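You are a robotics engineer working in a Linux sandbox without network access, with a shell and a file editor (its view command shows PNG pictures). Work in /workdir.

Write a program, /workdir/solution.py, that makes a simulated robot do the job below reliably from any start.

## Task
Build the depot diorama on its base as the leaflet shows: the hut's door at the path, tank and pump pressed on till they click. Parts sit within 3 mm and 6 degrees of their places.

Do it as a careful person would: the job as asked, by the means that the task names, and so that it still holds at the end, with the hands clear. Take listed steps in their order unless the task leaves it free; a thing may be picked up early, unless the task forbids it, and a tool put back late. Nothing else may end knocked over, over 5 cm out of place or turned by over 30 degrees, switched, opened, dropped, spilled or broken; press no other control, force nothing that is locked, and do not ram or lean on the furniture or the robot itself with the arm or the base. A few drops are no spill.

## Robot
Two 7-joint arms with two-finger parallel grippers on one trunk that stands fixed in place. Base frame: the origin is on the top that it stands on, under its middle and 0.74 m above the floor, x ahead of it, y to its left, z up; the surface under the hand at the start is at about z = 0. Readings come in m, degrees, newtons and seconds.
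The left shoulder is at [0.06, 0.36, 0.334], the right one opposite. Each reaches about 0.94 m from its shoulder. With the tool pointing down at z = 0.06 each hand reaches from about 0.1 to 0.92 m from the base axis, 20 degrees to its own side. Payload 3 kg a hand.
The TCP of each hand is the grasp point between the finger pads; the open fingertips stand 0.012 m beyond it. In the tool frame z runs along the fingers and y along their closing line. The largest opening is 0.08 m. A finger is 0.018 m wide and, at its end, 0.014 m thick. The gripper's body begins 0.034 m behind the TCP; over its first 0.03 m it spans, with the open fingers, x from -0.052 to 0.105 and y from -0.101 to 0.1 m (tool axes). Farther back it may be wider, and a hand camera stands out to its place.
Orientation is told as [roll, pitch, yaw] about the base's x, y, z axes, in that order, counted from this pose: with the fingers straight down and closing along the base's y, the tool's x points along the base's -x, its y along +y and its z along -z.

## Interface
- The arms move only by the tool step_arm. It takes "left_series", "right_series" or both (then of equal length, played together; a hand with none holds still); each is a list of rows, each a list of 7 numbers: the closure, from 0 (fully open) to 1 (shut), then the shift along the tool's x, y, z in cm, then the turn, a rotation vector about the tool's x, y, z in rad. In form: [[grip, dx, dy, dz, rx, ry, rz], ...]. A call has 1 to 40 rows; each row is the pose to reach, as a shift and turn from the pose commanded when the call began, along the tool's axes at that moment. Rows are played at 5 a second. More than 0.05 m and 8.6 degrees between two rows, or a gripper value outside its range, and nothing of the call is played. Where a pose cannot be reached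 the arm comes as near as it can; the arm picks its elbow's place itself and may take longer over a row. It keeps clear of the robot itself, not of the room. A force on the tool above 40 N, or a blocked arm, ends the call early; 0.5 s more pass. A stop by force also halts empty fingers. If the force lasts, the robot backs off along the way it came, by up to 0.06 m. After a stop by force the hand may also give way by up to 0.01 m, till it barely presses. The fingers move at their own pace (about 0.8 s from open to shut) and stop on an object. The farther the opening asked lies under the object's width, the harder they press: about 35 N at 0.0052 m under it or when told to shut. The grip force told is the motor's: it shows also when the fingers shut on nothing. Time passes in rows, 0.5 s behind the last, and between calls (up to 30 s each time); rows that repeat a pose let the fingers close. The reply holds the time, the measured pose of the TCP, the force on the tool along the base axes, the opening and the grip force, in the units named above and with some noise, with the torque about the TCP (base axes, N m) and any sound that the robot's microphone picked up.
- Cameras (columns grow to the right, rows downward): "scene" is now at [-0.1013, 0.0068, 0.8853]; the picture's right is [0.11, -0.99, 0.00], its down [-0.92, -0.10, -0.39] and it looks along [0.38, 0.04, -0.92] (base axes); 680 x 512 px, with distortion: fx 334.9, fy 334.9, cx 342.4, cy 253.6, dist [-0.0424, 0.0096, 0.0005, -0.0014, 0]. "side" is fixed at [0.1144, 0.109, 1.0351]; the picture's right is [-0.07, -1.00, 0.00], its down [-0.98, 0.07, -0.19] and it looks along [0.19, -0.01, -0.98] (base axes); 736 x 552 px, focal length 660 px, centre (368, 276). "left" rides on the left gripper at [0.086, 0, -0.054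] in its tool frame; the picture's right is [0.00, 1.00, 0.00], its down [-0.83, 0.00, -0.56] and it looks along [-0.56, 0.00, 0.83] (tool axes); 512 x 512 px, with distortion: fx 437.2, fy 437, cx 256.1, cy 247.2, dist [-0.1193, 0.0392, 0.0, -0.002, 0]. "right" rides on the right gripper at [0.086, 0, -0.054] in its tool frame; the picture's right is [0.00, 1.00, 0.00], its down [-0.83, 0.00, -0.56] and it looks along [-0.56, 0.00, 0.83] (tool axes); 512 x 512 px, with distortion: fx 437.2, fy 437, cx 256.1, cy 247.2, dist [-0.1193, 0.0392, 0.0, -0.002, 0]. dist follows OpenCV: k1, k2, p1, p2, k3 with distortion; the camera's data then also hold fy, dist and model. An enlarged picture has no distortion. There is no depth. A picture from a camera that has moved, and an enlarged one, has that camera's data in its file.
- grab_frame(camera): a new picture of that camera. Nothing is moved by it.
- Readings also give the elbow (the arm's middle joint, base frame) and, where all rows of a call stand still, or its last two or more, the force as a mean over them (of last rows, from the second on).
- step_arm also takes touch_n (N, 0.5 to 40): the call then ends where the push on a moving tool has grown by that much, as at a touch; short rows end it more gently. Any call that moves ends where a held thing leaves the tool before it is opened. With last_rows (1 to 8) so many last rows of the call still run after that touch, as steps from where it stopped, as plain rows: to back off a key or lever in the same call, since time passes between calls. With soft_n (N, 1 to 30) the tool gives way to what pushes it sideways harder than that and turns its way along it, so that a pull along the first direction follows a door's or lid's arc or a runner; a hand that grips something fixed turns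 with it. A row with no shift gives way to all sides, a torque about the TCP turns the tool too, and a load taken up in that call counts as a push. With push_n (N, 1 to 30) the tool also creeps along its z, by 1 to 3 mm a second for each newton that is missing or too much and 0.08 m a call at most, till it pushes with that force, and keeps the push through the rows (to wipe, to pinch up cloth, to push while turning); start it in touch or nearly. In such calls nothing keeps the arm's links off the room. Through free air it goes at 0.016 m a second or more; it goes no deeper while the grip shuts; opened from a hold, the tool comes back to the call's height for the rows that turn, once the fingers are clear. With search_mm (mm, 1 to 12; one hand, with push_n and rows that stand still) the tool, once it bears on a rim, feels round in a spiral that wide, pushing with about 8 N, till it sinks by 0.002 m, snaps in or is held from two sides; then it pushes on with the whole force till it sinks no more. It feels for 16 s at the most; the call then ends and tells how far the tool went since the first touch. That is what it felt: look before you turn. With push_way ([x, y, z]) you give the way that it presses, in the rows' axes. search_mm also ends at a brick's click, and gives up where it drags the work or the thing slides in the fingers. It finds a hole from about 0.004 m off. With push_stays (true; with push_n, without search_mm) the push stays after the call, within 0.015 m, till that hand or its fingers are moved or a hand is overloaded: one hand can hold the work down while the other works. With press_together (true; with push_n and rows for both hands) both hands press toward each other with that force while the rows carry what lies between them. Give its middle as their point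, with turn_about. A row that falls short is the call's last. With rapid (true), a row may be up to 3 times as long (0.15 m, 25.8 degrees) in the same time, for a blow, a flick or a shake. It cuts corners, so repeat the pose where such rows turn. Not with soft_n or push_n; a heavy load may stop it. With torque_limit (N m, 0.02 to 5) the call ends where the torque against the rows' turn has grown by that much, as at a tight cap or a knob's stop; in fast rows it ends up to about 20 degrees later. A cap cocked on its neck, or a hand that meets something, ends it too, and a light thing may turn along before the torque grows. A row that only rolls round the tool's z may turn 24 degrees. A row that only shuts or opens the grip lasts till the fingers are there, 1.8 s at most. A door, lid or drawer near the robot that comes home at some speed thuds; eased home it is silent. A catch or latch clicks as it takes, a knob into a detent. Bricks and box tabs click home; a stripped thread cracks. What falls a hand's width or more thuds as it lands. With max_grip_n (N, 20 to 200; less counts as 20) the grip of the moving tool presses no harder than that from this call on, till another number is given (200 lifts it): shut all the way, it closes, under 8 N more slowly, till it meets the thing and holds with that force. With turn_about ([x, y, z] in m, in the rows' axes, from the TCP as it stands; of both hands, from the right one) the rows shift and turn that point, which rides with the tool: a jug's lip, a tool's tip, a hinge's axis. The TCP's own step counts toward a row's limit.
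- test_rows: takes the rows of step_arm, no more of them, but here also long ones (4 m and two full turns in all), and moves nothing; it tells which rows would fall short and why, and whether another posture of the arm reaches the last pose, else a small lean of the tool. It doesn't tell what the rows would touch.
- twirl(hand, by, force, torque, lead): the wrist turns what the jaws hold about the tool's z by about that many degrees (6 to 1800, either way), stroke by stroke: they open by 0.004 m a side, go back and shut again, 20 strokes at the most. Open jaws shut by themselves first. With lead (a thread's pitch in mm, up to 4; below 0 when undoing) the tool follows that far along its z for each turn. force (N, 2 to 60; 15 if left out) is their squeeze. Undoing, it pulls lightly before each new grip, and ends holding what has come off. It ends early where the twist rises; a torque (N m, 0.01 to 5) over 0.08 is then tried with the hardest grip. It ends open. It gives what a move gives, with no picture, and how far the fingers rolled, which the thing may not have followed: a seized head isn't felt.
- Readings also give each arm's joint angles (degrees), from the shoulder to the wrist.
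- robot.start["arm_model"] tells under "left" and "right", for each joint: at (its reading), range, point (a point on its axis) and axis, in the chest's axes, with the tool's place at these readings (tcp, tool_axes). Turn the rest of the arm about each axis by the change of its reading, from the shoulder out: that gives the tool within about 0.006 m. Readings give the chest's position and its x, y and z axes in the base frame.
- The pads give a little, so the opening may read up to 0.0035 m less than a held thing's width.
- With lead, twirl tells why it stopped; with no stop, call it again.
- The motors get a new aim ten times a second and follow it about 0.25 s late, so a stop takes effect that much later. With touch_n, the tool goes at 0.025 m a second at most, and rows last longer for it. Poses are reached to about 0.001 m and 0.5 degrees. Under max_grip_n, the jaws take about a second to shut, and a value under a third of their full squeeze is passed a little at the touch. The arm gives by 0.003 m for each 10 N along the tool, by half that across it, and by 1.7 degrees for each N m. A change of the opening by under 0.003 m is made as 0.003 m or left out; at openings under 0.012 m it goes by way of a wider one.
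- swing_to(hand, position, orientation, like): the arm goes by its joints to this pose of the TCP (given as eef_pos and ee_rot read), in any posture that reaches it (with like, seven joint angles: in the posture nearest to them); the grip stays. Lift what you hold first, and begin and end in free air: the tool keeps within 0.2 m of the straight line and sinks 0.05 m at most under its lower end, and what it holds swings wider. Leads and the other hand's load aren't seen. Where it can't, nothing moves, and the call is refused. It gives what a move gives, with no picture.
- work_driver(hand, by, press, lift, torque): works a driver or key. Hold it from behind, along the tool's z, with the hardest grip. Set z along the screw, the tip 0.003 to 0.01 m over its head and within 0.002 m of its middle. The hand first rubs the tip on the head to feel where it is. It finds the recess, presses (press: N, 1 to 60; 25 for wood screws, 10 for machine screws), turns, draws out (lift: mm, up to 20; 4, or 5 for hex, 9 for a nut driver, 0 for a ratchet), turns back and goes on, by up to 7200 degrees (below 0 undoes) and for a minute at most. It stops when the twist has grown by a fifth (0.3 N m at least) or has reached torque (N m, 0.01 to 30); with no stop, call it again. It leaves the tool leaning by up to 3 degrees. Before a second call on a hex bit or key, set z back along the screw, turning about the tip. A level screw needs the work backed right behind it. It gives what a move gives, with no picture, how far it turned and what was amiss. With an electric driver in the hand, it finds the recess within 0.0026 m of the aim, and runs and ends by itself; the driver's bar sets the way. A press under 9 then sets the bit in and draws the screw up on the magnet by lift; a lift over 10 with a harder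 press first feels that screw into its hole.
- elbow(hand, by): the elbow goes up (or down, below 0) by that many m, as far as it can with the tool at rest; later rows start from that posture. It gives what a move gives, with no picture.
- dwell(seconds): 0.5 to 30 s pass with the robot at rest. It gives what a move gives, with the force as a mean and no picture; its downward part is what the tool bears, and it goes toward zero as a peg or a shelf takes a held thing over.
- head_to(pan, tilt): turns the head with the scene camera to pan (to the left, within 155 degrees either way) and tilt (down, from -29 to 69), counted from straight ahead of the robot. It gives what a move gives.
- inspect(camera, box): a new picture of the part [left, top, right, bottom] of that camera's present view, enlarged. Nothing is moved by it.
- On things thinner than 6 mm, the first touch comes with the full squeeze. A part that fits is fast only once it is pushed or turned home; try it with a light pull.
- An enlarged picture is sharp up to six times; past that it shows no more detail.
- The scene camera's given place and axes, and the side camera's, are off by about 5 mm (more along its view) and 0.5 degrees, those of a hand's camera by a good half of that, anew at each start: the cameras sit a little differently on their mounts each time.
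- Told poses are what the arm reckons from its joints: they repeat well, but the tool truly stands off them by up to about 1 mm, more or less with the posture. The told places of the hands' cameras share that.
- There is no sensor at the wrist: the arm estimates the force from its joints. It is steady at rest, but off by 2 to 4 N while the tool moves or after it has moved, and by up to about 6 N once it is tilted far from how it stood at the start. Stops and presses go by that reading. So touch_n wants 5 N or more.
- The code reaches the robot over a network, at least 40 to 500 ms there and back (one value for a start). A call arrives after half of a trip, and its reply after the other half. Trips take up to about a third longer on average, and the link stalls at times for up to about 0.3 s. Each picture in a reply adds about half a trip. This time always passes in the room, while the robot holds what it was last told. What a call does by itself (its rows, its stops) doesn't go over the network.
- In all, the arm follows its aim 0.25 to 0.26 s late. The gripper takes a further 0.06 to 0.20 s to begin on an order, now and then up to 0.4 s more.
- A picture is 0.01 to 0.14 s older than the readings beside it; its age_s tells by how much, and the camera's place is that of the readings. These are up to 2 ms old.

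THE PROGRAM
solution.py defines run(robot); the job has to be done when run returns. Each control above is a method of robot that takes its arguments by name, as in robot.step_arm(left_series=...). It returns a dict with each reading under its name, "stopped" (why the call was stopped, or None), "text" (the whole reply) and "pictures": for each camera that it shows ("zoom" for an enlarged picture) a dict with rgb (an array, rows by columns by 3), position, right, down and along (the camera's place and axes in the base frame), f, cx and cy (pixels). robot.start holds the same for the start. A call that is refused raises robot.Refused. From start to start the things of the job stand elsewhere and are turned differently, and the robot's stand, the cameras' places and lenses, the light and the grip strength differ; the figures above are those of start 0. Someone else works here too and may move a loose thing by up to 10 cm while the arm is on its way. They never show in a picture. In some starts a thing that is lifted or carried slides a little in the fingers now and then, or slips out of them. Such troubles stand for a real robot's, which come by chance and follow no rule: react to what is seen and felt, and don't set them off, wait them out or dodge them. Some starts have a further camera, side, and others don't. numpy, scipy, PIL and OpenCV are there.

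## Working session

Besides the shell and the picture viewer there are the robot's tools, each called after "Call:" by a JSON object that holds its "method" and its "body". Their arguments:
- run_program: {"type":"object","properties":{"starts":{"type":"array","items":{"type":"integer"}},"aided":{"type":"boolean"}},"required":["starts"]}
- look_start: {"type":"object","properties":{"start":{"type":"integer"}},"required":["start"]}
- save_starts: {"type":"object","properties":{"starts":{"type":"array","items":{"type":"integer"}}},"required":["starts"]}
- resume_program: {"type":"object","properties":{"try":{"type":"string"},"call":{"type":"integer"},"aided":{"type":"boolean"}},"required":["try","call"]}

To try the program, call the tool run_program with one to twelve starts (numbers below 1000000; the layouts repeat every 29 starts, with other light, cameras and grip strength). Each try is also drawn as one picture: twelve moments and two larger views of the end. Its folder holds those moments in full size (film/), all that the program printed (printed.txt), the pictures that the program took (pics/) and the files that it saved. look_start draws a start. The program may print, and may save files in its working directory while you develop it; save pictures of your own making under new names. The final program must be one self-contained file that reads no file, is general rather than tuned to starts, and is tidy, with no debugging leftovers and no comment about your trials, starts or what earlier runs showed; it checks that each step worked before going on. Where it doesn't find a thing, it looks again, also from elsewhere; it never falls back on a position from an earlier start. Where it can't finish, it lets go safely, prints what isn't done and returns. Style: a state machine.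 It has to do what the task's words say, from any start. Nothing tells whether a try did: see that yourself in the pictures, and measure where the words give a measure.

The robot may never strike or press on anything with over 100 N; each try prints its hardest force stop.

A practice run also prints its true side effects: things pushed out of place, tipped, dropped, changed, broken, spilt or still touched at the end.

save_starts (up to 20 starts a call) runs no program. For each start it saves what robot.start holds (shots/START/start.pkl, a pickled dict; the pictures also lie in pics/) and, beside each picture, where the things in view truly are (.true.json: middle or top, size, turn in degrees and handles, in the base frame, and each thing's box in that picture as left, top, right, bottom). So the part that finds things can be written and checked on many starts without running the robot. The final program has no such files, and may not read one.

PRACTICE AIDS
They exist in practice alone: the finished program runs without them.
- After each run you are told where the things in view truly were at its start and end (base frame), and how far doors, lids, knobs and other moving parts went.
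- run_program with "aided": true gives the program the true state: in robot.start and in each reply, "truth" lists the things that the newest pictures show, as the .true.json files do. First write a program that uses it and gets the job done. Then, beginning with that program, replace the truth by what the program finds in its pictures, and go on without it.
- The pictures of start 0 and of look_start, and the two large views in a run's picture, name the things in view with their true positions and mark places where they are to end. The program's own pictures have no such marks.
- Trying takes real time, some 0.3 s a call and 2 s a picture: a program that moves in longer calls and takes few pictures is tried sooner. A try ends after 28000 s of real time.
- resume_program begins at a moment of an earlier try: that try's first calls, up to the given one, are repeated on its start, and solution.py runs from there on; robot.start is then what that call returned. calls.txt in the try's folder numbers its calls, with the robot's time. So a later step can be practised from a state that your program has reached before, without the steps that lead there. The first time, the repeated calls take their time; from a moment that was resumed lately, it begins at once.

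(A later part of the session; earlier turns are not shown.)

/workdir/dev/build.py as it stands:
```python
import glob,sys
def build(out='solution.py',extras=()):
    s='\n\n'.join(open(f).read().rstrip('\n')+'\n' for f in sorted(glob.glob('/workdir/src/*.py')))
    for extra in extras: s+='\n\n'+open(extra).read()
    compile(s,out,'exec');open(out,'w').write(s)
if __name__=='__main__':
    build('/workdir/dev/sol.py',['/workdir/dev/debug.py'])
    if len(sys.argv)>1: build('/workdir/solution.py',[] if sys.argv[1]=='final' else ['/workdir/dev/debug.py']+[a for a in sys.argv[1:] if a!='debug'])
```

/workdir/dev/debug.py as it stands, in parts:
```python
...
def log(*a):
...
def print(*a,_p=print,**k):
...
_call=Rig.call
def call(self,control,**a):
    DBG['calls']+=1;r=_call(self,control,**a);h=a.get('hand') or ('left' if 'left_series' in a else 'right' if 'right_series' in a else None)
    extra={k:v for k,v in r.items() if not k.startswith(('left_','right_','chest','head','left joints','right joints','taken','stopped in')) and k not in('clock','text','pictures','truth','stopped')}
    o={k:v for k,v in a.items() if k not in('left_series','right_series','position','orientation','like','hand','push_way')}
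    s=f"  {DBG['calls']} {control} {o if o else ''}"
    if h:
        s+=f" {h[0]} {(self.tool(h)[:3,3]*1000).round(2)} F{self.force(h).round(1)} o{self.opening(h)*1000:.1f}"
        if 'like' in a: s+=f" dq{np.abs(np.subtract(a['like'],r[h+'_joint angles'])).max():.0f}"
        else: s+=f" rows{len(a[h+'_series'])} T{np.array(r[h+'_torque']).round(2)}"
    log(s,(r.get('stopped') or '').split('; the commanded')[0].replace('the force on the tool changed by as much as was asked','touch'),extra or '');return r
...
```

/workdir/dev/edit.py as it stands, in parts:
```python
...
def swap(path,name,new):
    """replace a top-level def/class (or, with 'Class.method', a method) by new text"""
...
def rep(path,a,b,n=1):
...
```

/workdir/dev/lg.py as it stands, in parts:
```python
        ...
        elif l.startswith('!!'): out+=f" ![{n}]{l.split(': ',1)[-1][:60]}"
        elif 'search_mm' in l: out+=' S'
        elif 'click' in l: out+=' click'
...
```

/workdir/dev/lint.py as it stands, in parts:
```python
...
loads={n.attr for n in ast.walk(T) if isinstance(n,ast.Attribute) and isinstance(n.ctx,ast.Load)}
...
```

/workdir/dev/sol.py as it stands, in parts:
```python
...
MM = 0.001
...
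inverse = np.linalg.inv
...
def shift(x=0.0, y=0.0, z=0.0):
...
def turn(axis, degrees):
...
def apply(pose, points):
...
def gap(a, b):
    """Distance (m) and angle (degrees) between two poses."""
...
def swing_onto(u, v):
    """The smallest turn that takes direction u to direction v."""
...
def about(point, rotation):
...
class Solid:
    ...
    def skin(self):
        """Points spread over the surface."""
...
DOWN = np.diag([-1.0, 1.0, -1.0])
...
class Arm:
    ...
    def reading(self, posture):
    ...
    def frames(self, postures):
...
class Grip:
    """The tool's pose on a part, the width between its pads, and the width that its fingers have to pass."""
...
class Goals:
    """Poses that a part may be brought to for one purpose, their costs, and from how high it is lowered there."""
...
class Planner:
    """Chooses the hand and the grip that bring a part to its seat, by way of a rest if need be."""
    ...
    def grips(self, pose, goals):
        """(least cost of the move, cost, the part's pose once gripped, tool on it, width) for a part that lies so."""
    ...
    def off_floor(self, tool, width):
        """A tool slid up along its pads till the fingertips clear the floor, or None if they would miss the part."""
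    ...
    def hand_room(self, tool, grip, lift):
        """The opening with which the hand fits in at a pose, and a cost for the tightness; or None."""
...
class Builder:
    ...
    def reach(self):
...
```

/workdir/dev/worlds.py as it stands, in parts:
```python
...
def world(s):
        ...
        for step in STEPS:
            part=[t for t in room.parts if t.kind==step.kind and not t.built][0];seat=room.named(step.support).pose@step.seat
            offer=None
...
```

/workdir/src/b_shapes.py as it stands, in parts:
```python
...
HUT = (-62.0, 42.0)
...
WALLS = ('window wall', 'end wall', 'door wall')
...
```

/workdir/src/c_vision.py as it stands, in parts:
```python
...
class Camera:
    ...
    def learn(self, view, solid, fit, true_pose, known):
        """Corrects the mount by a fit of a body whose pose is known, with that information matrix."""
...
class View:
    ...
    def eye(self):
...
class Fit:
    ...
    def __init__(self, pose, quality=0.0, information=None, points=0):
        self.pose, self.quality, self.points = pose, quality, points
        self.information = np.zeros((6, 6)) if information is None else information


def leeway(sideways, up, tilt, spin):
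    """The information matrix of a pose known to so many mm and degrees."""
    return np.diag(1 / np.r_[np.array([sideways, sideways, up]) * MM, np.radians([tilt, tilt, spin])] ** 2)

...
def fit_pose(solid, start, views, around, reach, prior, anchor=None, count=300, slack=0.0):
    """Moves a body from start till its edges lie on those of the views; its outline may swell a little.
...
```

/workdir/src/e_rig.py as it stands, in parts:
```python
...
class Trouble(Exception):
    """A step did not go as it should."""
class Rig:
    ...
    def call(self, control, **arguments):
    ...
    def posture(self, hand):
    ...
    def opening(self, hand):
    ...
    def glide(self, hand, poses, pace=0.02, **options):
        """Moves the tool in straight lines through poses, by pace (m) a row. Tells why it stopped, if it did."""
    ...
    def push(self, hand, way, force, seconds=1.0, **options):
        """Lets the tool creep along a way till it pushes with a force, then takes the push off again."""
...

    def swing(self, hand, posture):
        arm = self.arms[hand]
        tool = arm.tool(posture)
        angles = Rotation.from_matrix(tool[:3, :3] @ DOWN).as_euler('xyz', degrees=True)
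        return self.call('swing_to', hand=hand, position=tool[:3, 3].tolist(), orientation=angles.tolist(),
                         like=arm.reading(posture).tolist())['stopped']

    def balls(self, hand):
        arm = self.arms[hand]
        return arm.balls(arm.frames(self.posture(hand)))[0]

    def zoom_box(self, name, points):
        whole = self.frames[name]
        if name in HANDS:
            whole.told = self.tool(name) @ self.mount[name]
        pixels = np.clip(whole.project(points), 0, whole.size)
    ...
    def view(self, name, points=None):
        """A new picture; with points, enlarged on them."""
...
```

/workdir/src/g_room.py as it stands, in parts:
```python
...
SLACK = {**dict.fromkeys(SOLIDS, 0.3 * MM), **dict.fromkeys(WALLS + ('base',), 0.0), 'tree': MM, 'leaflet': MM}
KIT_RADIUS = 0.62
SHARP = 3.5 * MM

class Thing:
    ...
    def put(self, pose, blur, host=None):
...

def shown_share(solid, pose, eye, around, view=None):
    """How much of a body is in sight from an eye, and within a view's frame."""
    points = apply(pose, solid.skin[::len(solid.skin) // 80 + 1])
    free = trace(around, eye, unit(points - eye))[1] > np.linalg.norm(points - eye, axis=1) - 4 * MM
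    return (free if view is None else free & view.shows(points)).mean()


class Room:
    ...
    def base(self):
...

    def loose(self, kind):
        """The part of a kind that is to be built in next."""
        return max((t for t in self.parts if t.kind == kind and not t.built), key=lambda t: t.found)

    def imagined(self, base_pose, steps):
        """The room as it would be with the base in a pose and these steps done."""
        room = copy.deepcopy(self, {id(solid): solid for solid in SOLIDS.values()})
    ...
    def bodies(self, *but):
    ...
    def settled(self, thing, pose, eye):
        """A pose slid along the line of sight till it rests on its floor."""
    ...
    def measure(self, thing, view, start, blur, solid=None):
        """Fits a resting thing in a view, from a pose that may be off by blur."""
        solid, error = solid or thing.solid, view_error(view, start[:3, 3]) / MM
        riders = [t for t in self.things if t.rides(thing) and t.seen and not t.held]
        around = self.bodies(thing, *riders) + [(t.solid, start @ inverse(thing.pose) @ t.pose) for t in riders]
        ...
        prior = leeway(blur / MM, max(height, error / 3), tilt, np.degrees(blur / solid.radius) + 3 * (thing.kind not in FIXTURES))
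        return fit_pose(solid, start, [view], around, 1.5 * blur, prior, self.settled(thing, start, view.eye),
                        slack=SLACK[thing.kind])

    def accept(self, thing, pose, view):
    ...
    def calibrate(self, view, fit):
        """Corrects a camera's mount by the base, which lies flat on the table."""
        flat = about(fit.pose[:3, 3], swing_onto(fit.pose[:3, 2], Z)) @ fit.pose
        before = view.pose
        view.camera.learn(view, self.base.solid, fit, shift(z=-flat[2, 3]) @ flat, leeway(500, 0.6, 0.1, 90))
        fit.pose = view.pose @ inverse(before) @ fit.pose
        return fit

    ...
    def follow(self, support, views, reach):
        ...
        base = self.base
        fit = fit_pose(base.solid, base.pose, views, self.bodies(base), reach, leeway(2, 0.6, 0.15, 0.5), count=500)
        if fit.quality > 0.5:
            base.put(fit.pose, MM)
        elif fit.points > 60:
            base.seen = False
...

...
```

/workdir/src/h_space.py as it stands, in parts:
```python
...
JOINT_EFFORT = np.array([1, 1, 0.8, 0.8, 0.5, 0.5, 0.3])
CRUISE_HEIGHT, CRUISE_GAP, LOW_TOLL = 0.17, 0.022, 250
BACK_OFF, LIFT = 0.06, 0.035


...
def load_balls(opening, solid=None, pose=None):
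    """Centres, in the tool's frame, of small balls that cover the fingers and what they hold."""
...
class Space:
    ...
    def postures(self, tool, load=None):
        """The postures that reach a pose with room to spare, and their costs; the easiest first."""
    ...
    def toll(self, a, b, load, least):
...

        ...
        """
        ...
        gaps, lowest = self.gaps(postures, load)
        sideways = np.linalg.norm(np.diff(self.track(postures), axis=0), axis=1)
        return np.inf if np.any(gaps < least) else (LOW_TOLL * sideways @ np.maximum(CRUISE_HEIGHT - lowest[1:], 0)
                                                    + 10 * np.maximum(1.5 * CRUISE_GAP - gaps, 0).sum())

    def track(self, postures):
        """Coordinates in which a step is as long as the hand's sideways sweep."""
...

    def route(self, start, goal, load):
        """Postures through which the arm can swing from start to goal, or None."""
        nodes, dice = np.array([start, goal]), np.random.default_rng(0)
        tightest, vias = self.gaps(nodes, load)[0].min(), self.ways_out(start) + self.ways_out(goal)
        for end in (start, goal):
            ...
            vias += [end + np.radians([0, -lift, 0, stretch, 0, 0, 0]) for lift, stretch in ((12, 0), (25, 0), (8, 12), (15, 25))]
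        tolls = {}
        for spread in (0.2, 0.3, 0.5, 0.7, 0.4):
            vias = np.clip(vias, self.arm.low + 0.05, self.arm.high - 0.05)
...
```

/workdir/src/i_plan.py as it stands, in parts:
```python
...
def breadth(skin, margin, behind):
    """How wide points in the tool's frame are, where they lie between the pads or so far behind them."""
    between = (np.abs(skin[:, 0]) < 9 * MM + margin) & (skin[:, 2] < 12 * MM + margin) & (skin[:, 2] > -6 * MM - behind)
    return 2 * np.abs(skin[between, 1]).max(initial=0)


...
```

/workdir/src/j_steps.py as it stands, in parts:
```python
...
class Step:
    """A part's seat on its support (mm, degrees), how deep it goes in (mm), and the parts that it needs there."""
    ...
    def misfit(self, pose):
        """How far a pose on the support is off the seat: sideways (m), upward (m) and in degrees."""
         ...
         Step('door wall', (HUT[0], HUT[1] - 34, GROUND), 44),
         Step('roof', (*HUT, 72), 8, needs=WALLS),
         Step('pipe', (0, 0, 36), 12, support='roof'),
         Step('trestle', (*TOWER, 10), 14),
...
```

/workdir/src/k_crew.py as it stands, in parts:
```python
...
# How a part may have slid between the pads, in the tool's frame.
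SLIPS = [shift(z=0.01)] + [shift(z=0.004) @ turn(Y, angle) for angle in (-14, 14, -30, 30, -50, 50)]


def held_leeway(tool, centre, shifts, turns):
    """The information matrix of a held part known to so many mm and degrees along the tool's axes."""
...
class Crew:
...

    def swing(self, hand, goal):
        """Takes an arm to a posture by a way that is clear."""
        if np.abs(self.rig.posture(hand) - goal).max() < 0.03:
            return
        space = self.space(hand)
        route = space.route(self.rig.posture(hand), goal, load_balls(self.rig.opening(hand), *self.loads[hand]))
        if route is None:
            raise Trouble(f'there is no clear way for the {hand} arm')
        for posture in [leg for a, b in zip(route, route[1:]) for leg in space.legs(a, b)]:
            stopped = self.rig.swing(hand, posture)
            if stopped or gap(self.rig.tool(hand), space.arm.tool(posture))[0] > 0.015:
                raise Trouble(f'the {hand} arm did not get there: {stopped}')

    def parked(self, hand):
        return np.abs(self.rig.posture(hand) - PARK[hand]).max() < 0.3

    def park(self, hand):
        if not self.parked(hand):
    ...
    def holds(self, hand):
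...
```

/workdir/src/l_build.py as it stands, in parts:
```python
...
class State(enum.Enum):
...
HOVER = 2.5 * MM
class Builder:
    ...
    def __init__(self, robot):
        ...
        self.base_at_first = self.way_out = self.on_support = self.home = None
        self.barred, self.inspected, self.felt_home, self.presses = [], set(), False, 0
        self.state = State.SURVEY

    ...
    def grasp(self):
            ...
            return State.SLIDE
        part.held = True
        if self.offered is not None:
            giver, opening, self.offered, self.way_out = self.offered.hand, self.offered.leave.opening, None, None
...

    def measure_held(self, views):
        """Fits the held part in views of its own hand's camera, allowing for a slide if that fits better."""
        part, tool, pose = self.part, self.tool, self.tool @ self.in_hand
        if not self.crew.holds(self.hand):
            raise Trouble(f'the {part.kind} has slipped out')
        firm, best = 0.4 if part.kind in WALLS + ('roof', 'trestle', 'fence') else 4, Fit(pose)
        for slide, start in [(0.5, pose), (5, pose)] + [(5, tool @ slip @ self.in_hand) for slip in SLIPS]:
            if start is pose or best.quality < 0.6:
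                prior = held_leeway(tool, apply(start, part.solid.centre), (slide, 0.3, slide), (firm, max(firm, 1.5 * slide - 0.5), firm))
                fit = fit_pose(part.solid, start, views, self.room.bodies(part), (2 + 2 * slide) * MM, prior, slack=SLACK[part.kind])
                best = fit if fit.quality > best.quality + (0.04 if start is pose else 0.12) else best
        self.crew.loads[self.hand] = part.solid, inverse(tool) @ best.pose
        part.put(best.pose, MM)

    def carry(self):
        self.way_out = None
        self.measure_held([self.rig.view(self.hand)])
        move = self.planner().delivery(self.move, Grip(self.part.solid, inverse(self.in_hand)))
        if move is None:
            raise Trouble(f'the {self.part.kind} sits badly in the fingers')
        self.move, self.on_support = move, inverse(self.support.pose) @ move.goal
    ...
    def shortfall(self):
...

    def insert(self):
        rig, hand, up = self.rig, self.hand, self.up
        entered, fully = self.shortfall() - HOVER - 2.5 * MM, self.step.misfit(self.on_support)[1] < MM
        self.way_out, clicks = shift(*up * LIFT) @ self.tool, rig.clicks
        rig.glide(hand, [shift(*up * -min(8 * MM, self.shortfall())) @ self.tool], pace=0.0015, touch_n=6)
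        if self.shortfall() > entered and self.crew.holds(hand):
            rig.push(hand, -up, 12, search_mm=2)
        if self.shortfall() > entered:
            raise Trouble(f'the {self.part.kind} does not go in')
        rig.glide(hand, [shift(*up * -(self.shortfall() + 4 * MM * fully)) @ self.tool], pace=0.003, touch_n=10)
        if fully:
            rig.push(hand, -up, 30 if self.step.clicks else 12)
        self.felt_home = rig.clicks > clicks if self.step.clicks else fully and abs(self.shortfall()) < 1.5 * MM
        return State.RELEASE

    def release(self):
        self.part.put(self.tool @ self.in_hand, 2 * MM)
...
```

```bash
cd /workdir && cat > dev/tmp0.py <<'EOF'
from edit import *
L='/workdir/src/l_build.py';K='/workdir/src/k_crew.py';H='/workdir/src/h_space.py';E='/workdir/src/e_rig.py';G='/workdir/src/g_room.py';J='/workdir/src/j_steps.py';C='/workdir/src/c_vision.py'
rep(J,"Step('roof', (*HUT, 72), 8,","Step('roof', (*HUT, 73.2), 7,")
rep(J,"Step('pipe', (0, 0, 36), 12,","Step('pipe', (0, 0, 34.2), 13.8,")
rep(C,'''        self.information = np.zeros((6, 6)) if information is None else information
''','''        self.information = np.zeros((6, 6)) if information is None else information

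    def beats(self, rival, caution=1.0):
        """Whether it is better than another fit by more than chance would make it."""
        return self.quality > rival.quality + caution * (0.03 + 0.9 / np.sqrt(self.points + 1))
''')
rep(G,'''        return fit_pose(solid, start, [view], around, 1.5 * blur, prior, self.settled(thing, start, view.eye),
                        slack=SLACK[thing.kind])
''','''        fits = [fit_pose(solid, pose, [view], around, 1.5 * blur, prior, self.settled(thing, pose, view.eye), slack=SLACK[thing.kind])
                for pose in start @ np.array([np.eye(4), *LOOKALIKES.get(thing.kind, ())])]
        best = max(fits, key=lambda fit: fit.quality)
        return best if best.beats(fits[0], 0.4) else fits[0]
''')
rep(G,'''KIT_RADIUS = 0.62
''','''# Shifts by which a part's edges fall on one another.
LOOKALIKES = {'fence': [shift(x=x * MM) for x in (-7, -3.5, 3.5, 7)]}
KIT_RADIUS = 0.62
''')
rep(G,'''        flat = about(fit.pose[:3, 3], swing_onto(fit.pose[:3, 2], Z)) @ fit.pose
        before = view.pose
        view.camera.learn(view, self.base.solid, fit, shift(z=-flat[2, 3]) @ flat, leeway(500, 0.6, 0.1, 90))
''','''        before = view.pose
        view.camera.learn(view, self.base.solid, fit, flat_on_table(fit.pose), leeway(500, 0.6, 0.1, 90))
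''')
rep(G,'''def shown_share(''','''def flat_on_table(pose):
    return shift(z=-pose[2, 3]) @ about(pose[:3, 3], swing_onto(pose[:3, 2], Z)) @ pose


def shown_share(''')
rep(G,'''self.bodies(base), reach, leeway(2, 0.6, 0.15, 0.5), count=500)''','''self.bodies(base), reach, leeway(2, 0.6, 0.15, 0.5),
                       flat_on_table(base.pose), count=500)''')
rep(K,'''SLIPS = [shift(z=0.01)] + [shift(z=0.004) @ turn(Y, angle) for angle in (-14, 14, -30, 30, -50, 50)]
''','''SLIDES = [shift(x=x * MM, z=z * MM) @ turn(Y, angle) for x, z, angle in ((-6, 0, 0), (6, 0, 0), (0, 6, 0), (0, 2, -8), (0, 2, 8))]
SWIVELS = [shift(z=0.012)] + [shift(z=0.004) @ turn(Y, angle) for angle in (-18, 18, -32, 32, -50, 50)]
''')
swap(L,'Builder.measure_held','''
    def measure_held(self, views):
        """Fits the held part in views of its own hand's camera, allowing for a slide if that fits better."""
        part, tool, caution = self.part, self.tool, 0.3 if self.missed else 1
        firm = 0.4 if part.kind in WALLS + ('roof', 'trestle', 'fence') else 4

        def fitted(slip, slide):
            start = tool @ slip @ self.in_hand
            prior = held_leeway(tool, apply(start, part.solid.centre), (slide, 0.3, slide), (firm, max(firm, 1.5 * slide - 0.5), firm))
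            return fit_pose(part.solid, start, views, self.room.bodies(part), (2 + 2 * slide) * MM, prior, slack=SLACK[part.kind])

        if not self.crew.holds(self.hand):
            raise Trouble(f'the {part.kind} has slipped out')
        best = fitted(np.eye(4), 0.5)
        for slips, enough, doubt in (([np.eye(4)], 1, 0.5), (SLIDES, 0.88, 1), (SWIVELS, 0.6, 1.5)):
            for fit in (fitted(slip, 4) for slip in slips if best.quality < enough):
                best = fit if fit.beats(best, doubt * caution) else best
        self.crew.loads[self.hand] = part.solid, inverse(tool) @ best.pose
        part.put(best.pose, MM)
''')
rep(L,'''        self.barred, self.inspected, self.felt_home, self.presses = [], set(), False, 0
''','''        self.barred, self.inspected, self.presses = [], set(), 0
        self.felt_home = self.missed = False
''')
rep(L,'''        part.held = True
''','''        part.held, self.missed = True, False
''')
swap(L,'Builder.insert','''
    def insert(self):
        rig, hand, up, rim = self.rig, self.hand, self.up, self.shortfall() - HOVER
        entered, fully = max(rim - 5 * MM, 0.45 * rim), self.step.misfit(self.on_support)[1] < MM
        self.way_out, self.missed, clicks = shift(*up * LIFT) @ self.tool, True, rig.clicks
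        rig.glide(hand, [shift(*up * -min(9 * MM, self.shortfall())) @ self.tool], pace=0.0015, touch_n=6)
        if self.shortfall() > entered and self.crew.holds(hand):
            rig.push(hand, -up, 12, search_mm=2)
        if self.shortfall() > entered and rig.clicks == clicks:
            raise Trouble(f'the {self.part.kind} does not go in')
        rig.glide(hand, [shift(*up * -(self.shortfall() + 4 * MM * fully)) @ self.tool], pace=0.003, touch_n=10)
        if fully:
            rig.push(hand, -up, 30 if self.step.clicks else 12)
        self.felt_home = rig.clicks > clicks if self.step.clicks else fully and abs(self.shortfall()) < 1.5 * MM
        return State.RELEASE
''')
swap(E,'Rig.swing','''
    def swing(self, hand, posture):
        """Swings an arm toward a posture, and tells whether it is there now."""
        arm = self.arms[hand]
        tool = arm.tool(posture)
        angles = Rotation.from_matrix(tool[:3, :3] @ DOWN).as_euler('xyz', degrees=True)
        try:
            reply = self.call('swing_to', hand=hand, position=tool[:3, 3].tolist(), orientation=angles.tolist(),
                              like=arm.reading(posture).tolist())
        except Trouble:
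            return False
        if reply['stopped']:
            raise Trouble(reply['stopped'])
        return gap(self.tool(hand), tool)[0] < 0.015 and np.abs(self.posture(hand) - posture).max() < 0.3
''')
swap(K,'Crew.swing','''
    def swing(self, hand, goal):
        """Takes an arm to a posture by a way that is clear; by another one where the arm won't go along."""
        rig = self.rig
        if np.abs(rig.posture(hand) - goal).max() < 0.03:
            return
        space, load = self.space(hand), load_balls(rig.opening(hand), *self.loads[hand])
        for attempt in range(5):
            route = space.route(rig.posture(hand), goal, load, attempt)
            if route is None:
                break
            legs = [leg for a, b in zip(route, route[1:]) for leg in space.legs(a, b, 0.7 ** attempt)]
            if all(rig.swing(hand, leg) for leg in legs):
                return
        if np.any(np.greater(gap(rig.tool(hand), space.arm.tool(goal)), (0.015, 3))):
            raise Trouble(f'there is no clear way for the {hand} arm')
''')
swap(H,'Space.legs','''
    def legs(self, a, b, longest=1.0):
        """A swing cut into legs on which the tool keeps near a straight line."""
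        middle = (a + b) / 2
        places = self.arm.frames([a, middle, b])[:, -1, :3, 3]
        if np.linalg.norm(places[1] - places[::2].mean(0)) < 0.04 and (np.abs(b - a) * np.maximum(JOINT_EFFORT, 0.45)).max() < longest:
            return [b]
        return self.legs(a, middle, longest) + self.legs(middle, b, longest)
''')
rep(H,'''    def route(self, start, goal, load):
        """Postures through which the arm can swing from start to goal, or None."""
        nodes, dice = np.array([start, goal]), np.random.default_rng(0)
''','''    def route(self, start, goal, load, variant=0):
        """Postures through which the arm can swing from start to goal, or None."""
        nodes, dice = np.array([start, goal]), np.random.default_rng(variant)
''')
rep(H,'''        tolls = {}
''','''        tolls, vias = {}, dice.normal(vias, 0.03 * variant)
''')
rep(H,'''        sideways = np.linalg.norm(np.diff(self.track(postures), axis=0), axis=1)
        return np.inf if np.any(gaps < least) else (LOW_TOLL * sideways @ np.maximum(CRUISE_HEIGHT - lowest[1:], 0)
                                                    + 10 * np.maximum(1.5 * CRUISE_GAP - gaps, 0).sum())
''','''        if np.any(gaps < least):
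            return np.inf
        sideways = np.linalg.norm(np.diff(self.track(postures), axis=0), axis=1)
        low = LOW_TOLL * sideways @ np.maximum(CRUISE_HEIGHT - lowest[1:], 0)
        lofty = (len(load) > FINGER_BALLS) * np.maximum(self.arm.frames(postures)[:, -1, 2, 3] - CARRY_HEIGHT, 0).sum()
        # With the upper arm upright, the first and third joints share an axis and can't be steered apart.
        rolled = np.abs(b - a)[[0, 2]].min() * np.maximum(1 - np.abs(postures[:, 1]) / 0.2, 0).mean()
        return low + lofty + 4 * rolled + 10 * np.maximum(1.5 * CRUISE_GAP - gaps, 0).sum()
''')
rep(H,'''BACK_OFF, LIFT = 0.06, 0.035
''','''BACK_OFF, LIFT, CARRY_HEIGHT = 0.06, 0.035, 0.31
FINGER_BALLS = 4
''')
rep('/workdir/dev/debug.py',"DBG['calls']+=1;r=_call(self,control,**a);h=","""DBG['calls']+=1
    try: r=_call(self,control,**a)
    except Trouble as t: log('  REFUSED',control,t,np.round(a.get('like',0)),self.readings.get(a.get('hand','')+'_joint angles'));raise
    h=""")
rep('/workdir/dev/lg.py',"        elif 'search_mm' in l","        elif 'REFUSED' in l: out+=f' R[{n}]'\n        elif 'search_mm' in l")
EOF
python3 dev/tmp0.py && python3 dev/lint.py && python3 dev/build.py debug && cat > dev/tmp.py <<'EOF'
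from worlds import *
rig,room=world(11);pl=Planner(rig,room,room.base,None,[]);goals=Goals('seat',LIFT,[(0,shift(x=.02)@room.base.pose)])
G=pl.grips(room.base.pose,goals);print(len(G))
for least,cost,gripped,grip,width in G[:12]:
    tool=pl.off_floor(gripped@grip,width);g=Grip(room.base.solid,inverse(gripped)@tool);print(round(least,2),g.possible,round(g.width*1000,1),round(g.girth*1000,1),pl.hand_room(tool,g,LIFT))
print(room.base.solid.spacing)
EOF
python3 dev/tmp.py; sed -n '/^def make_base/,/^def /p' src/b_shapes.py
```

```text
unused globals ['_']
unused attrs []
long lines 18 of 2511
68
0.0 False 214.0 214.0 (0.08, 0)
0.0 False 214.0 214.0 (0.08, np.float64(0.5670561871183428))
0.0 False 150.0 150.0 (0.08, np.float64(0.003462261815057599))
0.0 False 150.0 150.0 (0.08, np.float64(0.003462261825825652))
0.17 False 214.0 214.0 (0.08, 0)
0.17 False 214.0 214.0 (0.08, 0)
0.17 False 150.0 150.0 (0.08, np.float64(0.1048514799398731))
0.17 False 150.0 150.0 (0.08, 0)
0.33 False 214.0 214.0 (0.08, 0)
0.33 False 214.0 214.0 None
0.33 False 150.0 150.0 (0.08, np.float64(0.10485147992916832))
0.33 False 150.0 150.0 (0.08, 0)
0.004
def make_base():
    paint, ring, hole = (GROUND + k * FILM for k in (1, 2, 3))
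    pieces = [('plinth', slab(0, 0, 280, 204, 0, 10)), ('ground', slab(0, 0, 274, 198, 10, GROUND)),
              ('stone', slab(*HUT, 94.2, 62.2, GROUND, paint)),
              ('stone', slab(*PUMP_PIN, 36.3, 26.2, GROUND, paint)),
              ('steel', lathe([(3.5, GROUND), (3.5, GROUND + 9.5), (2.5, GROUND + 11)], *PUMP_PIN)),
              ('ground', lathe([(7.5, paint), (7.5, ring)], *POLE_SOCKET)),
              ('hole', slab(*POLE_SOCKET, 12.6, 8.6, ring, hole))]
    pieces += [('stone', slab(HUT[0], -2.45 - 14.02 * k, 22.2, 11.3, GROUND, paint)) for k in range(7)]
    for lawn in LAWNS:
        pieces += fan('grass', [float(v) for v in lawn.split()], paint)
    holes = [(TOWER[0] + 17 * a, TOWER[1] + 17 * b, 3.25) for a, b in SQUARE]
    holes += [(x + side, y, 3.25) for x, y in FENCE_SEATS for side in (-28, 28)]
    for x, y, r in holes + [(*TREE_HOLE, 5.1)]:
        pieces += [('ground', lathe([(r + 1.55, paint), (r + 1.55, ring)], x, y)),
                   ('hole', lathe([(r, ring), (r, hole)], x, y))]
    for a, b in SQUARE:
        for xs, ys in (((-7, 7), (2.8, 7)), ((2.8, 7), (-7, 2.8)), ((-2.8, 2.8), (-2.8, 2.8)),
                       ((-7, -2.8), (-7, -2.8))):
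            pieces.append(('post', block(HUT[0] + a * (50 + np.array(xs)),
                                         HUT[1] + b * (34 + np.array(ys)), (GROUND, 68))))
    return Solid(pieces, 4)


def make_wall(length, windows):
```

```bash
cd /workdir && cat > dev/tmp0.py <<'EOF'
from edit import *
P='/workdir/src/i_plan.py';G='/workdir/src/g_room.py'
rep(P,'''    between = (np.abs(skin[:, 0]) < 9 * MM + margin) & (skin[:, 2] < 12 * MM + margin) & (skin[:, 2] > -6 * MM - behind)
    return 2 * np.abs(skin[between, 1]).max(initial=0)
''','''    x, y, z = np.abs(skin[:, 0]), np.abs(skin[:, 1]), skin[:, 2]
    return 2 * y[(x < 9 * MM + margin) & (y < 0.055) & (z < 12 * MM + margin) & (z > -6 * MM - behind)].max(initial=0)
''')
swap(G,'Room.loose','''
    def loose(self, kind):
        """The part of a kind that is to be built in next: of two, the one that is harder to reach."""
        return min((t for t in self.parts if t.kind == kind and not t.built),
                   key=lambda t: cdist([t.centre], self.stands).min() if t.found else np.inf)
''')
rep('/workdir/dev/worlds.py',"part=[t for t in room.parts if t.kind==step.kind and not t.built][0];","part=room.loose(step.kind);")
EOF
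python3 dev/tmp0.py && python3 dev/build.py debug && (timeout 550 python3 dev/worlds.py 11 12 > /tmp/w1.txt 2>&1 & timeout 550 python3 dev/worlds.py 25 26 > /tmp/w2.txt 2>&1; wait; cat /tmp/w1.txt /tmp/w2.txt)
```

```text
11: SLIDE [-20.14  32.23   0.  ]mm [ 0.  0. 20.]deg 0.8 49s; roof 3.9 43/45 w22; pipe 3.7 -18/67 w17; pump> 4.4 18/-38 w21; pump 1.6 -52/-8 w19; llllllrrlrrrrr legs 101 62s (route 2)
12: trest 4.4 8/8 w46; tank 4.2 45/45 w46; pump> 4.5 -22/-38 w21; pump 2.0 -56/30 w19; tree 4.3 0/0 w22; fence 6.3 -15/-15 w74; fence 5.9 30/30 w5; llllllllrlllll legs 118 27s (route 2)
25: SLIDE [-14.85  34.98   0.  ]mm [0. 0. 0.]deg 1.0 38s; pipe> 8.5 35/45 w10; pipe 2.6 75/-0 w17; trest> 5.6 -6/-82 w40; trest 1.3 -45/30 w46; pump> 6.6 18/-38 w19 9s; pump 3.7 67/23 w19; fence 4.7 53/53 w6; lllllrlrlllrrlrl legs 109 65s (route 3)
26: SLIDE [ 7.25 37.3   0.  ]mm [  0.   0. -10.]deg 1.0 47s; pipe> 3.3 10/-30 w10; pipe 2.2 53/8 w17; pump> 5.3 2/-45 w18; pump 4.2 60/15 w19; fence 3.7 8/8 w6; lllllrlrrrlrlrr legs 96 64s (route 2)
```

Call:
{"method": "run_program", "body": {"starts": [5,7,11,12,13,14]}}

```text
start 5: the program ran to its end; ended at 896 s after 488 calls; force stops 0; side effects: none; picture: runs/018_start5/film.png
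truly, at the start (base frame, m): diorama base middle [0.362, 0.365, 0.034], turned 168.0 degrees; door wall middle [0.365, 0.618, 0.036], turned -94.0 degrees; window wall middle [0.469, 0.61, 0.036], turned -94.0 degrees; end wall middle [0.313, 0.621, 0.036], turned -94.0 degrees; end wall middle [0.417, 0.614, 0.036], turned -94.0 degrees; hut roof middle [0.171, 0.594, 0.029], turned 77.0 degrees; stove pipe middle [0.563, -0.058, 0.006], turned -154.0 degrees; tower trestle middle [0.117, -0.003, 0.048], turned 81.0 degrees; telegraph pole middle [0.495, 0.14, 0.078], turned -90.0 degrees; fir tree middle [0.149, 0.083, 0.063], turned -25.0 degrees; picket fence middle [0.251, 0.127, 0.033], turned -90.0 degrees; picket fence middle [0.311, 0.127, 0.033], turned -90.0 degrees; water tank middle [0.37, 0.158, 0.029], turned -94.0 degrees; fuel pump middle [0.283, 0.157, 0.017], turned 55.0 degrees; yard parts board middle [0.373, 0.088, 0.012], turned -90.0 degrees; diorama leaflet middle [0.648, 0.355, 0.133], turned -90.0 degrees
truly, at the end (base frame, m): diorama base middle [0.362, 0.365, 0.034], turned 168.0 degrees; door wall middle [0.421, 0.344, 0.052], turned 168.0 degrees; window wall middle [0.406, 0.278, 0.052], turned -12.0 degrees; end wall middle [0.462, 0.3, 0.052], turned 78.0 degrees; end wall middle [0.365, 0.322, 0.052], turned -102.0 degrees; hut roof middle [0.414, 0.311, 0.097], turned -12.0 degrees; stove pipe middle [0.415, 0.312, 0.128], turned 3.0 degrees; tower trestle middle [0.289, 0.324, 0.058], turned -102.0 degrees; telegraph pole middle [0.482, 0.374, 0.08], turned 168.0 degrees; fir tree middle [0.261, 0.394, 0.073], turned 102.0 degrees; picket fence middle [0.378, 0.446, 0.035], turned -12.0 degrees; picket fence middle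 [0.29, 0.465, 0.035], turned -12.0 degrees; water tank middle [0.289, 0.324, 0.115], turned -147.0 degrees; fuel pump middle [0.34, 0.399, 0.05], turned 5.0 degrees
Could not grip it and lift it: the end wall did not come up.
Could not see the part and the base from near by: the end wall is not where it was seen.
Could not grip it and lift it: the pump did not come up.
Could not see the part and the base from near by: the pump is not where it was seen.
Could not grip it and lift it: the fingers did not close on the pump.
solution.py:2190: UserWarning: Gimbal lock detected. Setting third angle to zero since it is not possible to uniquely determine all angles.
  self.state = self.advance()
The diorama is built.

start 7: the program ran to its end; ended at 778 s after 521 calls; force stops 0; side effects: none; picture: runs/018_start7/film.png
truly, at the start (base frame, m): diorama base middle [0.329, 0.083, 0.034], turned -176.0 degrees; door wall middle [0.313, 0.328, 0.036], turned -89.0 degrees; window wall middle [0.417, 0.331, 0.036], turned -89.0 degrees; end wall middle [0.261, 0.327, 0.036], turned -89.0 degrees; end wall middle [0.365, 0.33, 0.036], turned -89.0 degrees; hut roof middle [0.186, 0.386, 0.032], turned -88.0 degrees; stove pipe middle [0.48, -0.325, 0.006], turned 158.0 degrees; tower trestle middle [0.588, -0.311, 0.048], turned -10.0 degrees; telegraph pole middle [0.511, -0.117, 0.078], turned -84.0 degrees; fir tree middle [0.123, -0.039, 0.063], turned -152.0 degrees; picket fence middle [0.27, -0.155, 0.033], turned -84.0 degrees; picket fence middle [0.329, -0.149, 0.033], turned -84.0 degrees; water tank middle [0.443, -0.218, 0.029], turned 5.0 degrees; fuel pump middle [0.358, -0.212, 0.017], turned -72.0 degrees; diorama leaflet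 middle [0.62, 0.165, 0.133], turned -82.0 degrees; propeller middle [0.407, -0.405, 0.016], turned 6.0 degrees
truly, at the end (base frame, m): diorama base middle [0.329, 0.083, 0.034], turned -176.0 degrees; door wall middle [0.391, 0.08, 0.052], turned -176.0 degrees; window wall middle [0.396, 0.012, 0.052], turned -176.0 degrees; end wall middle [0.443, 0.05, 0.052], turned 94.0 degrees; end wall middle [0.344, 0.042, 0.052], turned -86.0 degrees; hut roof middle [0.394, 0.047, 0.097], turned -176.0 degrees; stove pipe middle [0.394, 0.047, 0.128], turned 22.0 degrees; tower trestle middle [0.271, 0.023, 0.058], turned -86.0 degrees; telegraph pole middle [0.442, 0.126, 0.08], turned 4.0 degrees; fir tree middle [0.225, 0.082, 0.073], turned -166.0 degrees; picket fence middle [0.32, 0.165, 0.035], turned 4.0 degrees; picket fence middle [0.231, 0.159, 0.035], turned -176.0 degrees; water tank middle [0.271, 0.023, 0.115], turned -63.0 degrees; fuel pump middle [0.299, 0.109, 0.05], turned -98.0 degrees
Could not let go and back off: the door wall is not in its seat.
Could not grip it and lift it: the fingers did not get round the roof: None.
Could not see the part and the base from near by: the pipe is not where it was seen.
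Could not see the part and the base from near by: the pipe is not where it was seen.
Could not go to the part and check that it is still there: the tank is gone from its place.
Could not go to the part and check that it is still there: the tank has been moved.
Could not go to the part and check that it is still there: the pole has been moved.
Could not go to the part and check that it is still there: the pole has been moved.
The diorama is built.

start 11: the program ran to its end; ended at 906 s after 476 calls; force stops 0; side effects: none; picture: runs/018_start11/film.png
truly, at the start (base frame, m): diorama base middle [0.27, 0.298, 0.034], turned -92.0 degrees; door wall middle [0.298, 0.592, 0.036], turned -88.0 degrees; window wall middle [0.402, 0.596, 0.036], turned -88.0 degrees; end wall middle [0.246, 0.59, 0.036], turned -88.0 degrees; end wall middle [0.35, 0.594, 0.036], turned -88.0 degrees; stove pipe middle [0.195, -0.133, 0.006], turned -169.0 degrees; tower trestle middle [0.108, 0.088, 0.048], turned 99.0 degrees; telegraph pole middle [0.447, 0.107, 0.078], turned -85.0 degrees; fir tree middle [0.458, -0.017, 0.071], turned 19.0 degrees; picket fence middle [0.205, 0.072, 0.033], turned -85.0 degrees; picket fence middle [0.265, 0.077, 0.033], turned -85.0 degrees; water tank middle [0.325, -0.027, 0.029], turned 179.0 degrees; fuel pump middle [0.225, -0.039, 0.017], turned 108.0 degrees; diorama leaflet middle [0.567, 0.377, 0.133], turned -85.0 degrees; hut parts board middle [0.276, 0.591, 0.011], turned -88.0 degrees; yard parts board middle [0.33, 0.045, 0.012], turned -85.0 degrees
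truly, at the end (base frame, m): diorama base middle [0.291, 0.317, 0.034], turned -87.0 degrees; door wall middle [0.295, 0.38, 0.052], turned -87.0 degrees; window wall middle [0.363, 0.383, 0.052], turned -87.0 degrees; end wall middle [0.326, 0.431, 0.052], turned -177.0 degrees; end wall middle [0.332, 0.332, 0.052], turned -177.0 degrees; hut roof middle [0.329, 0.381, 0.097], turned -86.0 degrees; stove pipe middle [0.329, 0.382, 0.128], turned 77.0 degrees; tower trestle middle [0.35, 0.259, 0.058], turned 93.0 degrees; telegraph pole middle [0.25, 0.431, 0.08], turned 93.0 degrees; fir tree middle [0.291, 0.213, 0.073], turned 101.0 degrees; picket fence middle [0.215, 0.221, 0.035], turned -87.0 degrees; picket fence middle [0.265, 0.077, 0.033], turned -85.0 degrees; water tank middle [0.35, 0.259, 0.115], turned -135.0 degrees; fuel pump middle [0.264, 0.288, 0.05], turned -162.0 degrees
Could not ease it in and push it home: the tree does not go in.
Could not choose the hand and the grip: no grip on the fence has room.
Could not choose the hand and the grip: no grip on the fence has room.
Could not choose the hand and the grip: no grip on the fence has room.
Could not choose the hand and the grip: no grip on the fence has room.
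Could not choose the hand and the grip: no grip on the fence has room.
Could not choose the hand and the grip: no grip on the fence has room.
Could not choose the hand and the grip: no grip on the fence has room.
Could not choose the hand and the grip: no grip on the fence has room.
Could not choose the hand and the grip: no grip on the fence has room.
Could not choose the hand and the grip: no grip on the fence has room.
Could not choose the hand and the grip: no grip on the fence has room.
Could not choose the hand and the grip: no grip on the fence has room.
Could not choose the hand and the grip: no grip on the fence has room.
Could not choose the hand and the grip: no grip on the fence has room.
Could not choose the hand and the grip: no grip on the fence has room.
Could not choose the hand and the grip: no grip on the fence has room.
Not done: fence.

start 12: the program ran to its end; ended at 1378 s after 656 calls; force stops 0; side effects: none; picture: runs/018_start12/film.png
truly, at the start (base frame, m): diorama base middle [0.229, 0.581, 0.034], turned -162.0 degrees; door wall middle [0.324, 0.836, 0.036], turned -87.0 degrees; window wall middle [0.427, 0.842, 0.036], turned -87.0 degrees; end wall middle [0.272, 0.833, 0.036], turned -87.0 degrees; end wall middle [0.375, 0.839, 0.036], turned -87.0 degrees; hut roof middle [0.111, 0.87, 0.028], turned 61.0 degrees; stove pipe middle [0.239, 0.134, 0.006], turned -76.0 degrees; tower trestle middle [0.471, 0.174, 0.048], turned -60.0 degrees; telegraph pole middle [0.467, 0.364, 0.078], turned -86.0 degrees; fir tree middle [0.434, 0.266, 0.071], turned -86.0 degrees; picket fence middle [0.224, 0.332, 0.033], turned -86.0 degrees; picket fence middle [0.284, 0.337, 0.033], turned -86.0 degrees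; water tank middle [0.346, 0.275, 0.029], turned 74.0 degrees; fuel pump middle [0.115, 0.243, 0.009], turned 128.0 degrees; nose case middle [0.462, 0.007, 0.024], turned -86.0 degrees; engine cylinder middle [0.457, -0.089, 0.024], turned -86.0 degrees
truly, at the end (base frame, m): diorama base middle [0.229, 0.581, 0.034], turned -162.0 degrees; door wall middle [0.291, 0.592, 0.052], turned 18.0 degrees; window wall middle [0.312, 0.528, 0.052], turned -162.0 degrees; end wall middle [0.349, 0.576, 0.052], turned -72.0 degrees; end wall middle [0.254, 0.545, 0.052], turned 108.0 degrees; hut roof middle [0.111, 0.87, 0.028], turned 61.0 degrees; stove pipe middle [0.239, 0.134, 0.006], turned -76.0 degrees; tower trestle middle [0.187, 0.508, 0.058], turned 18.0 degrees; telegraph pole middle [0.467, 0.363, 0.078], turned -86.0 degrees; fir tree middle [-0.041, 0.675, 0.019], turned 127.0 degrees; picket fence middle [0.224, 0.332, 0.033], turned -86.0 degrees; picket fence middle [0.284, 0.337, 0.033], turned -86.0 degrees; water tank middle [0.187, 0.508, 0.115], turned -121.0 degrees; fuel pump middle [0.115, 0.243, 0.009], turned 128.0 degrees
Could not see the part and the base from near by: the window wall is not where it was seen.
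Could not see the part and the base from near by: the roof is not where it was seen.
Could not see the part and the base from near by: the roof is nowhere to be seen.
Could not see the part and the base from near by: the roof is nowhere to be seen.
Could not see the part and the base from near by: the roof is nowhere to be seen.
Could not see the part and the base from near by: the roof is nowhere to be seen.
Could not see the part and the base from near by: the roof is nowhere to be seen.
Could not see the part and the base from near by: the roof is nowhere to be seen.
Could not see the part and the base from near by: the roof is nowhere to be seen.
Could not choose the hand and the grip: no grip on the pump has room.
Could not choose the hand and the grip: no grip on the pump has room.
Could not choose the hand and the grip: no grip on the pump has room.
Could not choose the hand and the grip: no grip on the pump has room.
Could not choose the hand and the grip: no grip on the pump has room.
Could not choose the hand and the grip: no grip on the pump has room.
Could not choose the hand and the grip: no grip on the pump has room.
Could not choose the hand and the grip: no grip on the pump has room.
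Could not line it up with its seat: the base is not where it was.
Could not line it up with its seat: the base is not where it was.
Could not line it up with its seat: the base is not where it was.
Could not line it up with its seat: the base is not where it was.
Could not line it up with its seat: the base is not where it was.
Could not line it up with its seat: the base is not where it was.
Could not line it up with its seat: the base is not where it was.
Could not line it up with its seat: the base is not where it was.
Could not see how it sits in the fingers and bring it to its goal: the tree sits badly in the fingers.
Could not see how it sits in the fingers and bring it to its goal: the tree sits badly in the fingers.
Could not see how it sits in the fingers and bring it to its goal: the tree sits badly in the fingers.
Could not see how it sits in the fingers and bring it to its goal: the tree sits badly in the fingers.
Not done: roof, pipe, pump, tree, pole, fence, fence.

start 13: the program ran to its end; ended at 917 s after 534 calls; force stops 0; side effects: none; picture: runs/018_start13/film.png
truly, at the start (base frame, m): diorama base middle [0.298, 0.296, 0.034], turned -89.0 degrees; door wall middle [0.273, 0.576, 0.036], turned -82.0 degrees; window wall middle [0.376, 0.59, 0.036], turned -82.0 degrees; end wall middle [0.222, 0.569, 0.036], turned -82.0 degrees; end wall middle [0.325, 0.583, 0.036], turned -82.0 degrees; hut roof middle [0.13, 0.515, 0.032], turned -70.0 degrees; stove pipe middle [0.086, 0.225, 0.006], turned 128.0 degrees; tower trestle middle [0.044, 0.119, 0.048], turned 54.0 degrees; telegraph pole middle [0.447, 0.105, 0.078], turned -84.0 degrees; fir tree middle [0.552, 0.056, 0.063], turned 136.0 degrees; picket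 fence middle [0.206, 0.067, 0.033], turned -84.0 degrees; picket fence middle [0.266, 0.073, 0.033], turned -84.0 degrees; water tank middle [0.338, -0.022, 0.029], turned 161.0 degrees; fuel pump middle [0.275, -0.017, 0.034], turned -84.0 degrees; diorama leaflet middle [0.573, 0.358, 0.133], turned -84.0 degrees; yard parts board middle [0.331, 0.041, 0.012], turned -84.0 degrees
truly, at the end (base frame, m): diorama base middle [0.299, 0.297, 0.034], turned -89.0 degrees; door wall middle [0.305, 0.359, 0.052], turned -89.0 degrees; window wall middle [0.373, 0.36, 0.052], turned -89.0 degrees; end wall middle [0.338, 0.409, 0.052], turned -179.0 degrees; end wall middle [0.34, 0.309, 0.052], turned -179.0 degrees; hut roof middle [0.339, 0.359, 0.097], turned 91.0 degrees; stove pipe middle [0.151, 0.327, 0.007], turned -14.0 degrees; tower trestle middle [0.356, 0.236, 0.058], turned -89.0 degrees; telegraph pole middle [0.262, 0.412, 0.08], turned 91.0 degrees; fir tree middle [0.295, 0.192, 0.073], turned 27.0 degrees; picket fence middle [0.217, 0.293, 0.035], turned 92.0 degrees; picket fence middle [0.219, 0.202, 0.035], turned -89.0 degrees; water tank middle [0.356, 0.236, 0.115], turned -66.0 degrees; fuel pump middle [0.271, 0.268, 0.05], turned -153.0 degrees
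Could not ease it in and push it home: the end wall does not go in.
Could not let go and back off: the end wall is not in its seat.
Could not go to the part and check that it is still there: the trestle has been moved.
Could not see that it sits in its place: the pipe does not sit right.
Could not choose the hand and the grip: no grip on the pipe has room.
Could not choose the hand and the grip: no grip on the pipe has room.
Could not choose the hand and the grip: no grip on the pipe has room.
Could not choose the hand and the grip: no grip on the pipe has room.
Could not choose the hand and the grip: no grip on the pipe has room.
Could not choose the hand and the grip: no grip on the pipe has room.
Could not choose the hand and the grip: no grip on the pipe has room.
Could not choose the hand and the grip: no grip on the pipe has room.
Could not choose the hand and the grip: no grip on the pipe has room.
Could not choose the hand and the grip: no grip on the pipe has room.
Could not choose the hand and the grip: no grip on the pipe has room.
Could not choose the hand and the grip: no grip on the pipe has room.
Could not choose the hand and the grip: no grip on the pipe has room.
Not done: pipe.

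start 14: the program ran to its end; ended at 808 s after 499 calls; force stops 0; side effects: none; picture: runs/018_start14/film.png
truly, at the start (base frame, m): diorama base middle [0.375, 0.165, 0.034], turned -83.0 degrees; door wall middle [0.358, 0.416, 0.036], turned -86.0 degrees; window wall middle [0.461, 0.423, 0.036], turned -86.0 degrees; end wall middle [0.306, 0.413, 0.036], turned -86.0 degrees; end wall middle [0.409, 0.42, 0.036], turned -86.0 degrees; hut roof middle [0.16, 0.146, 0.024], turned -20.0 degrees; stove pipe middle [0.179, -0.239, 0.006], turned -172.0 degrees; tower trestle middle [0.145, 0.03, 0.048], turned -159.0 degrees; telegraph pole middle [0.428, -0.065, 0.078], turned -87.0 degrees; fir tree middle [0.616, -0.118, 0.063], turned -44.0 degrees; picket fence middle [0.185, -0.09, 0.033], turned -87.0 degrees; picket fence middle [0.244, -0.087, 0.033], turned -87.0 degrees; water tank middle [0.37, -0.171, 0.029], turned -114.0 degrees; fuel pump middle [0.267, -0.19, 0.017], turned -130.0 degrees; diorama leaflet middle [0.618, 0.168, 0.133], turned -86.0 degrees; nose case middle [0.482, -0.41, 0.024], turned -86.0 degrees
truly, at the end (base frame, m): diorama base middle [0.375, 0.165, 0.034], turned -83.0 degrees; door wall middle [0.375, 0.228, 0.052], turned -83.0 degrees; window wall middle [0.443, 0.236, 0.052], turned 97.0 degrees; end wall middle [0.403, 0.282, 0.052], turned -173.0 degrees; end wall middle [0.415, 0.182, 0.052], turned -173.0 degrees; hut roof middle [0.409, 0.232, 0.097], turned -83.0 degrees; stove pipe middle [0.409, 0.233, 0.128], turned 43.0 degrees; tower trestle middle [0.438, 0.11, 0.058], turned -83.0 degrees; telegraph pole middle [0.327, 0.276, 0.08], turned -83.0 degrees; fir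 tree middle [0.382, 0.061, 0.073], turned -32.0 degrees; picket fence middle [0.294, 0.154, 0.035], turned -83.0 degrees; picket fence middle [0.305, 0.064, 0.035], turned -83.0 degrees; water tank middle [0.438, 0.11, 0.115], turned 160.0 degrees; fuel pump middle [0.35, 0.134, 0.05], turned -80.0 degrees
Could not go to the part and check that it is still there: the roof has been moved.
Could not ease it in and push it home: the tank does not go in.
Could not ease it in and push it home: the tree does not go in.
The diorama is built.
```

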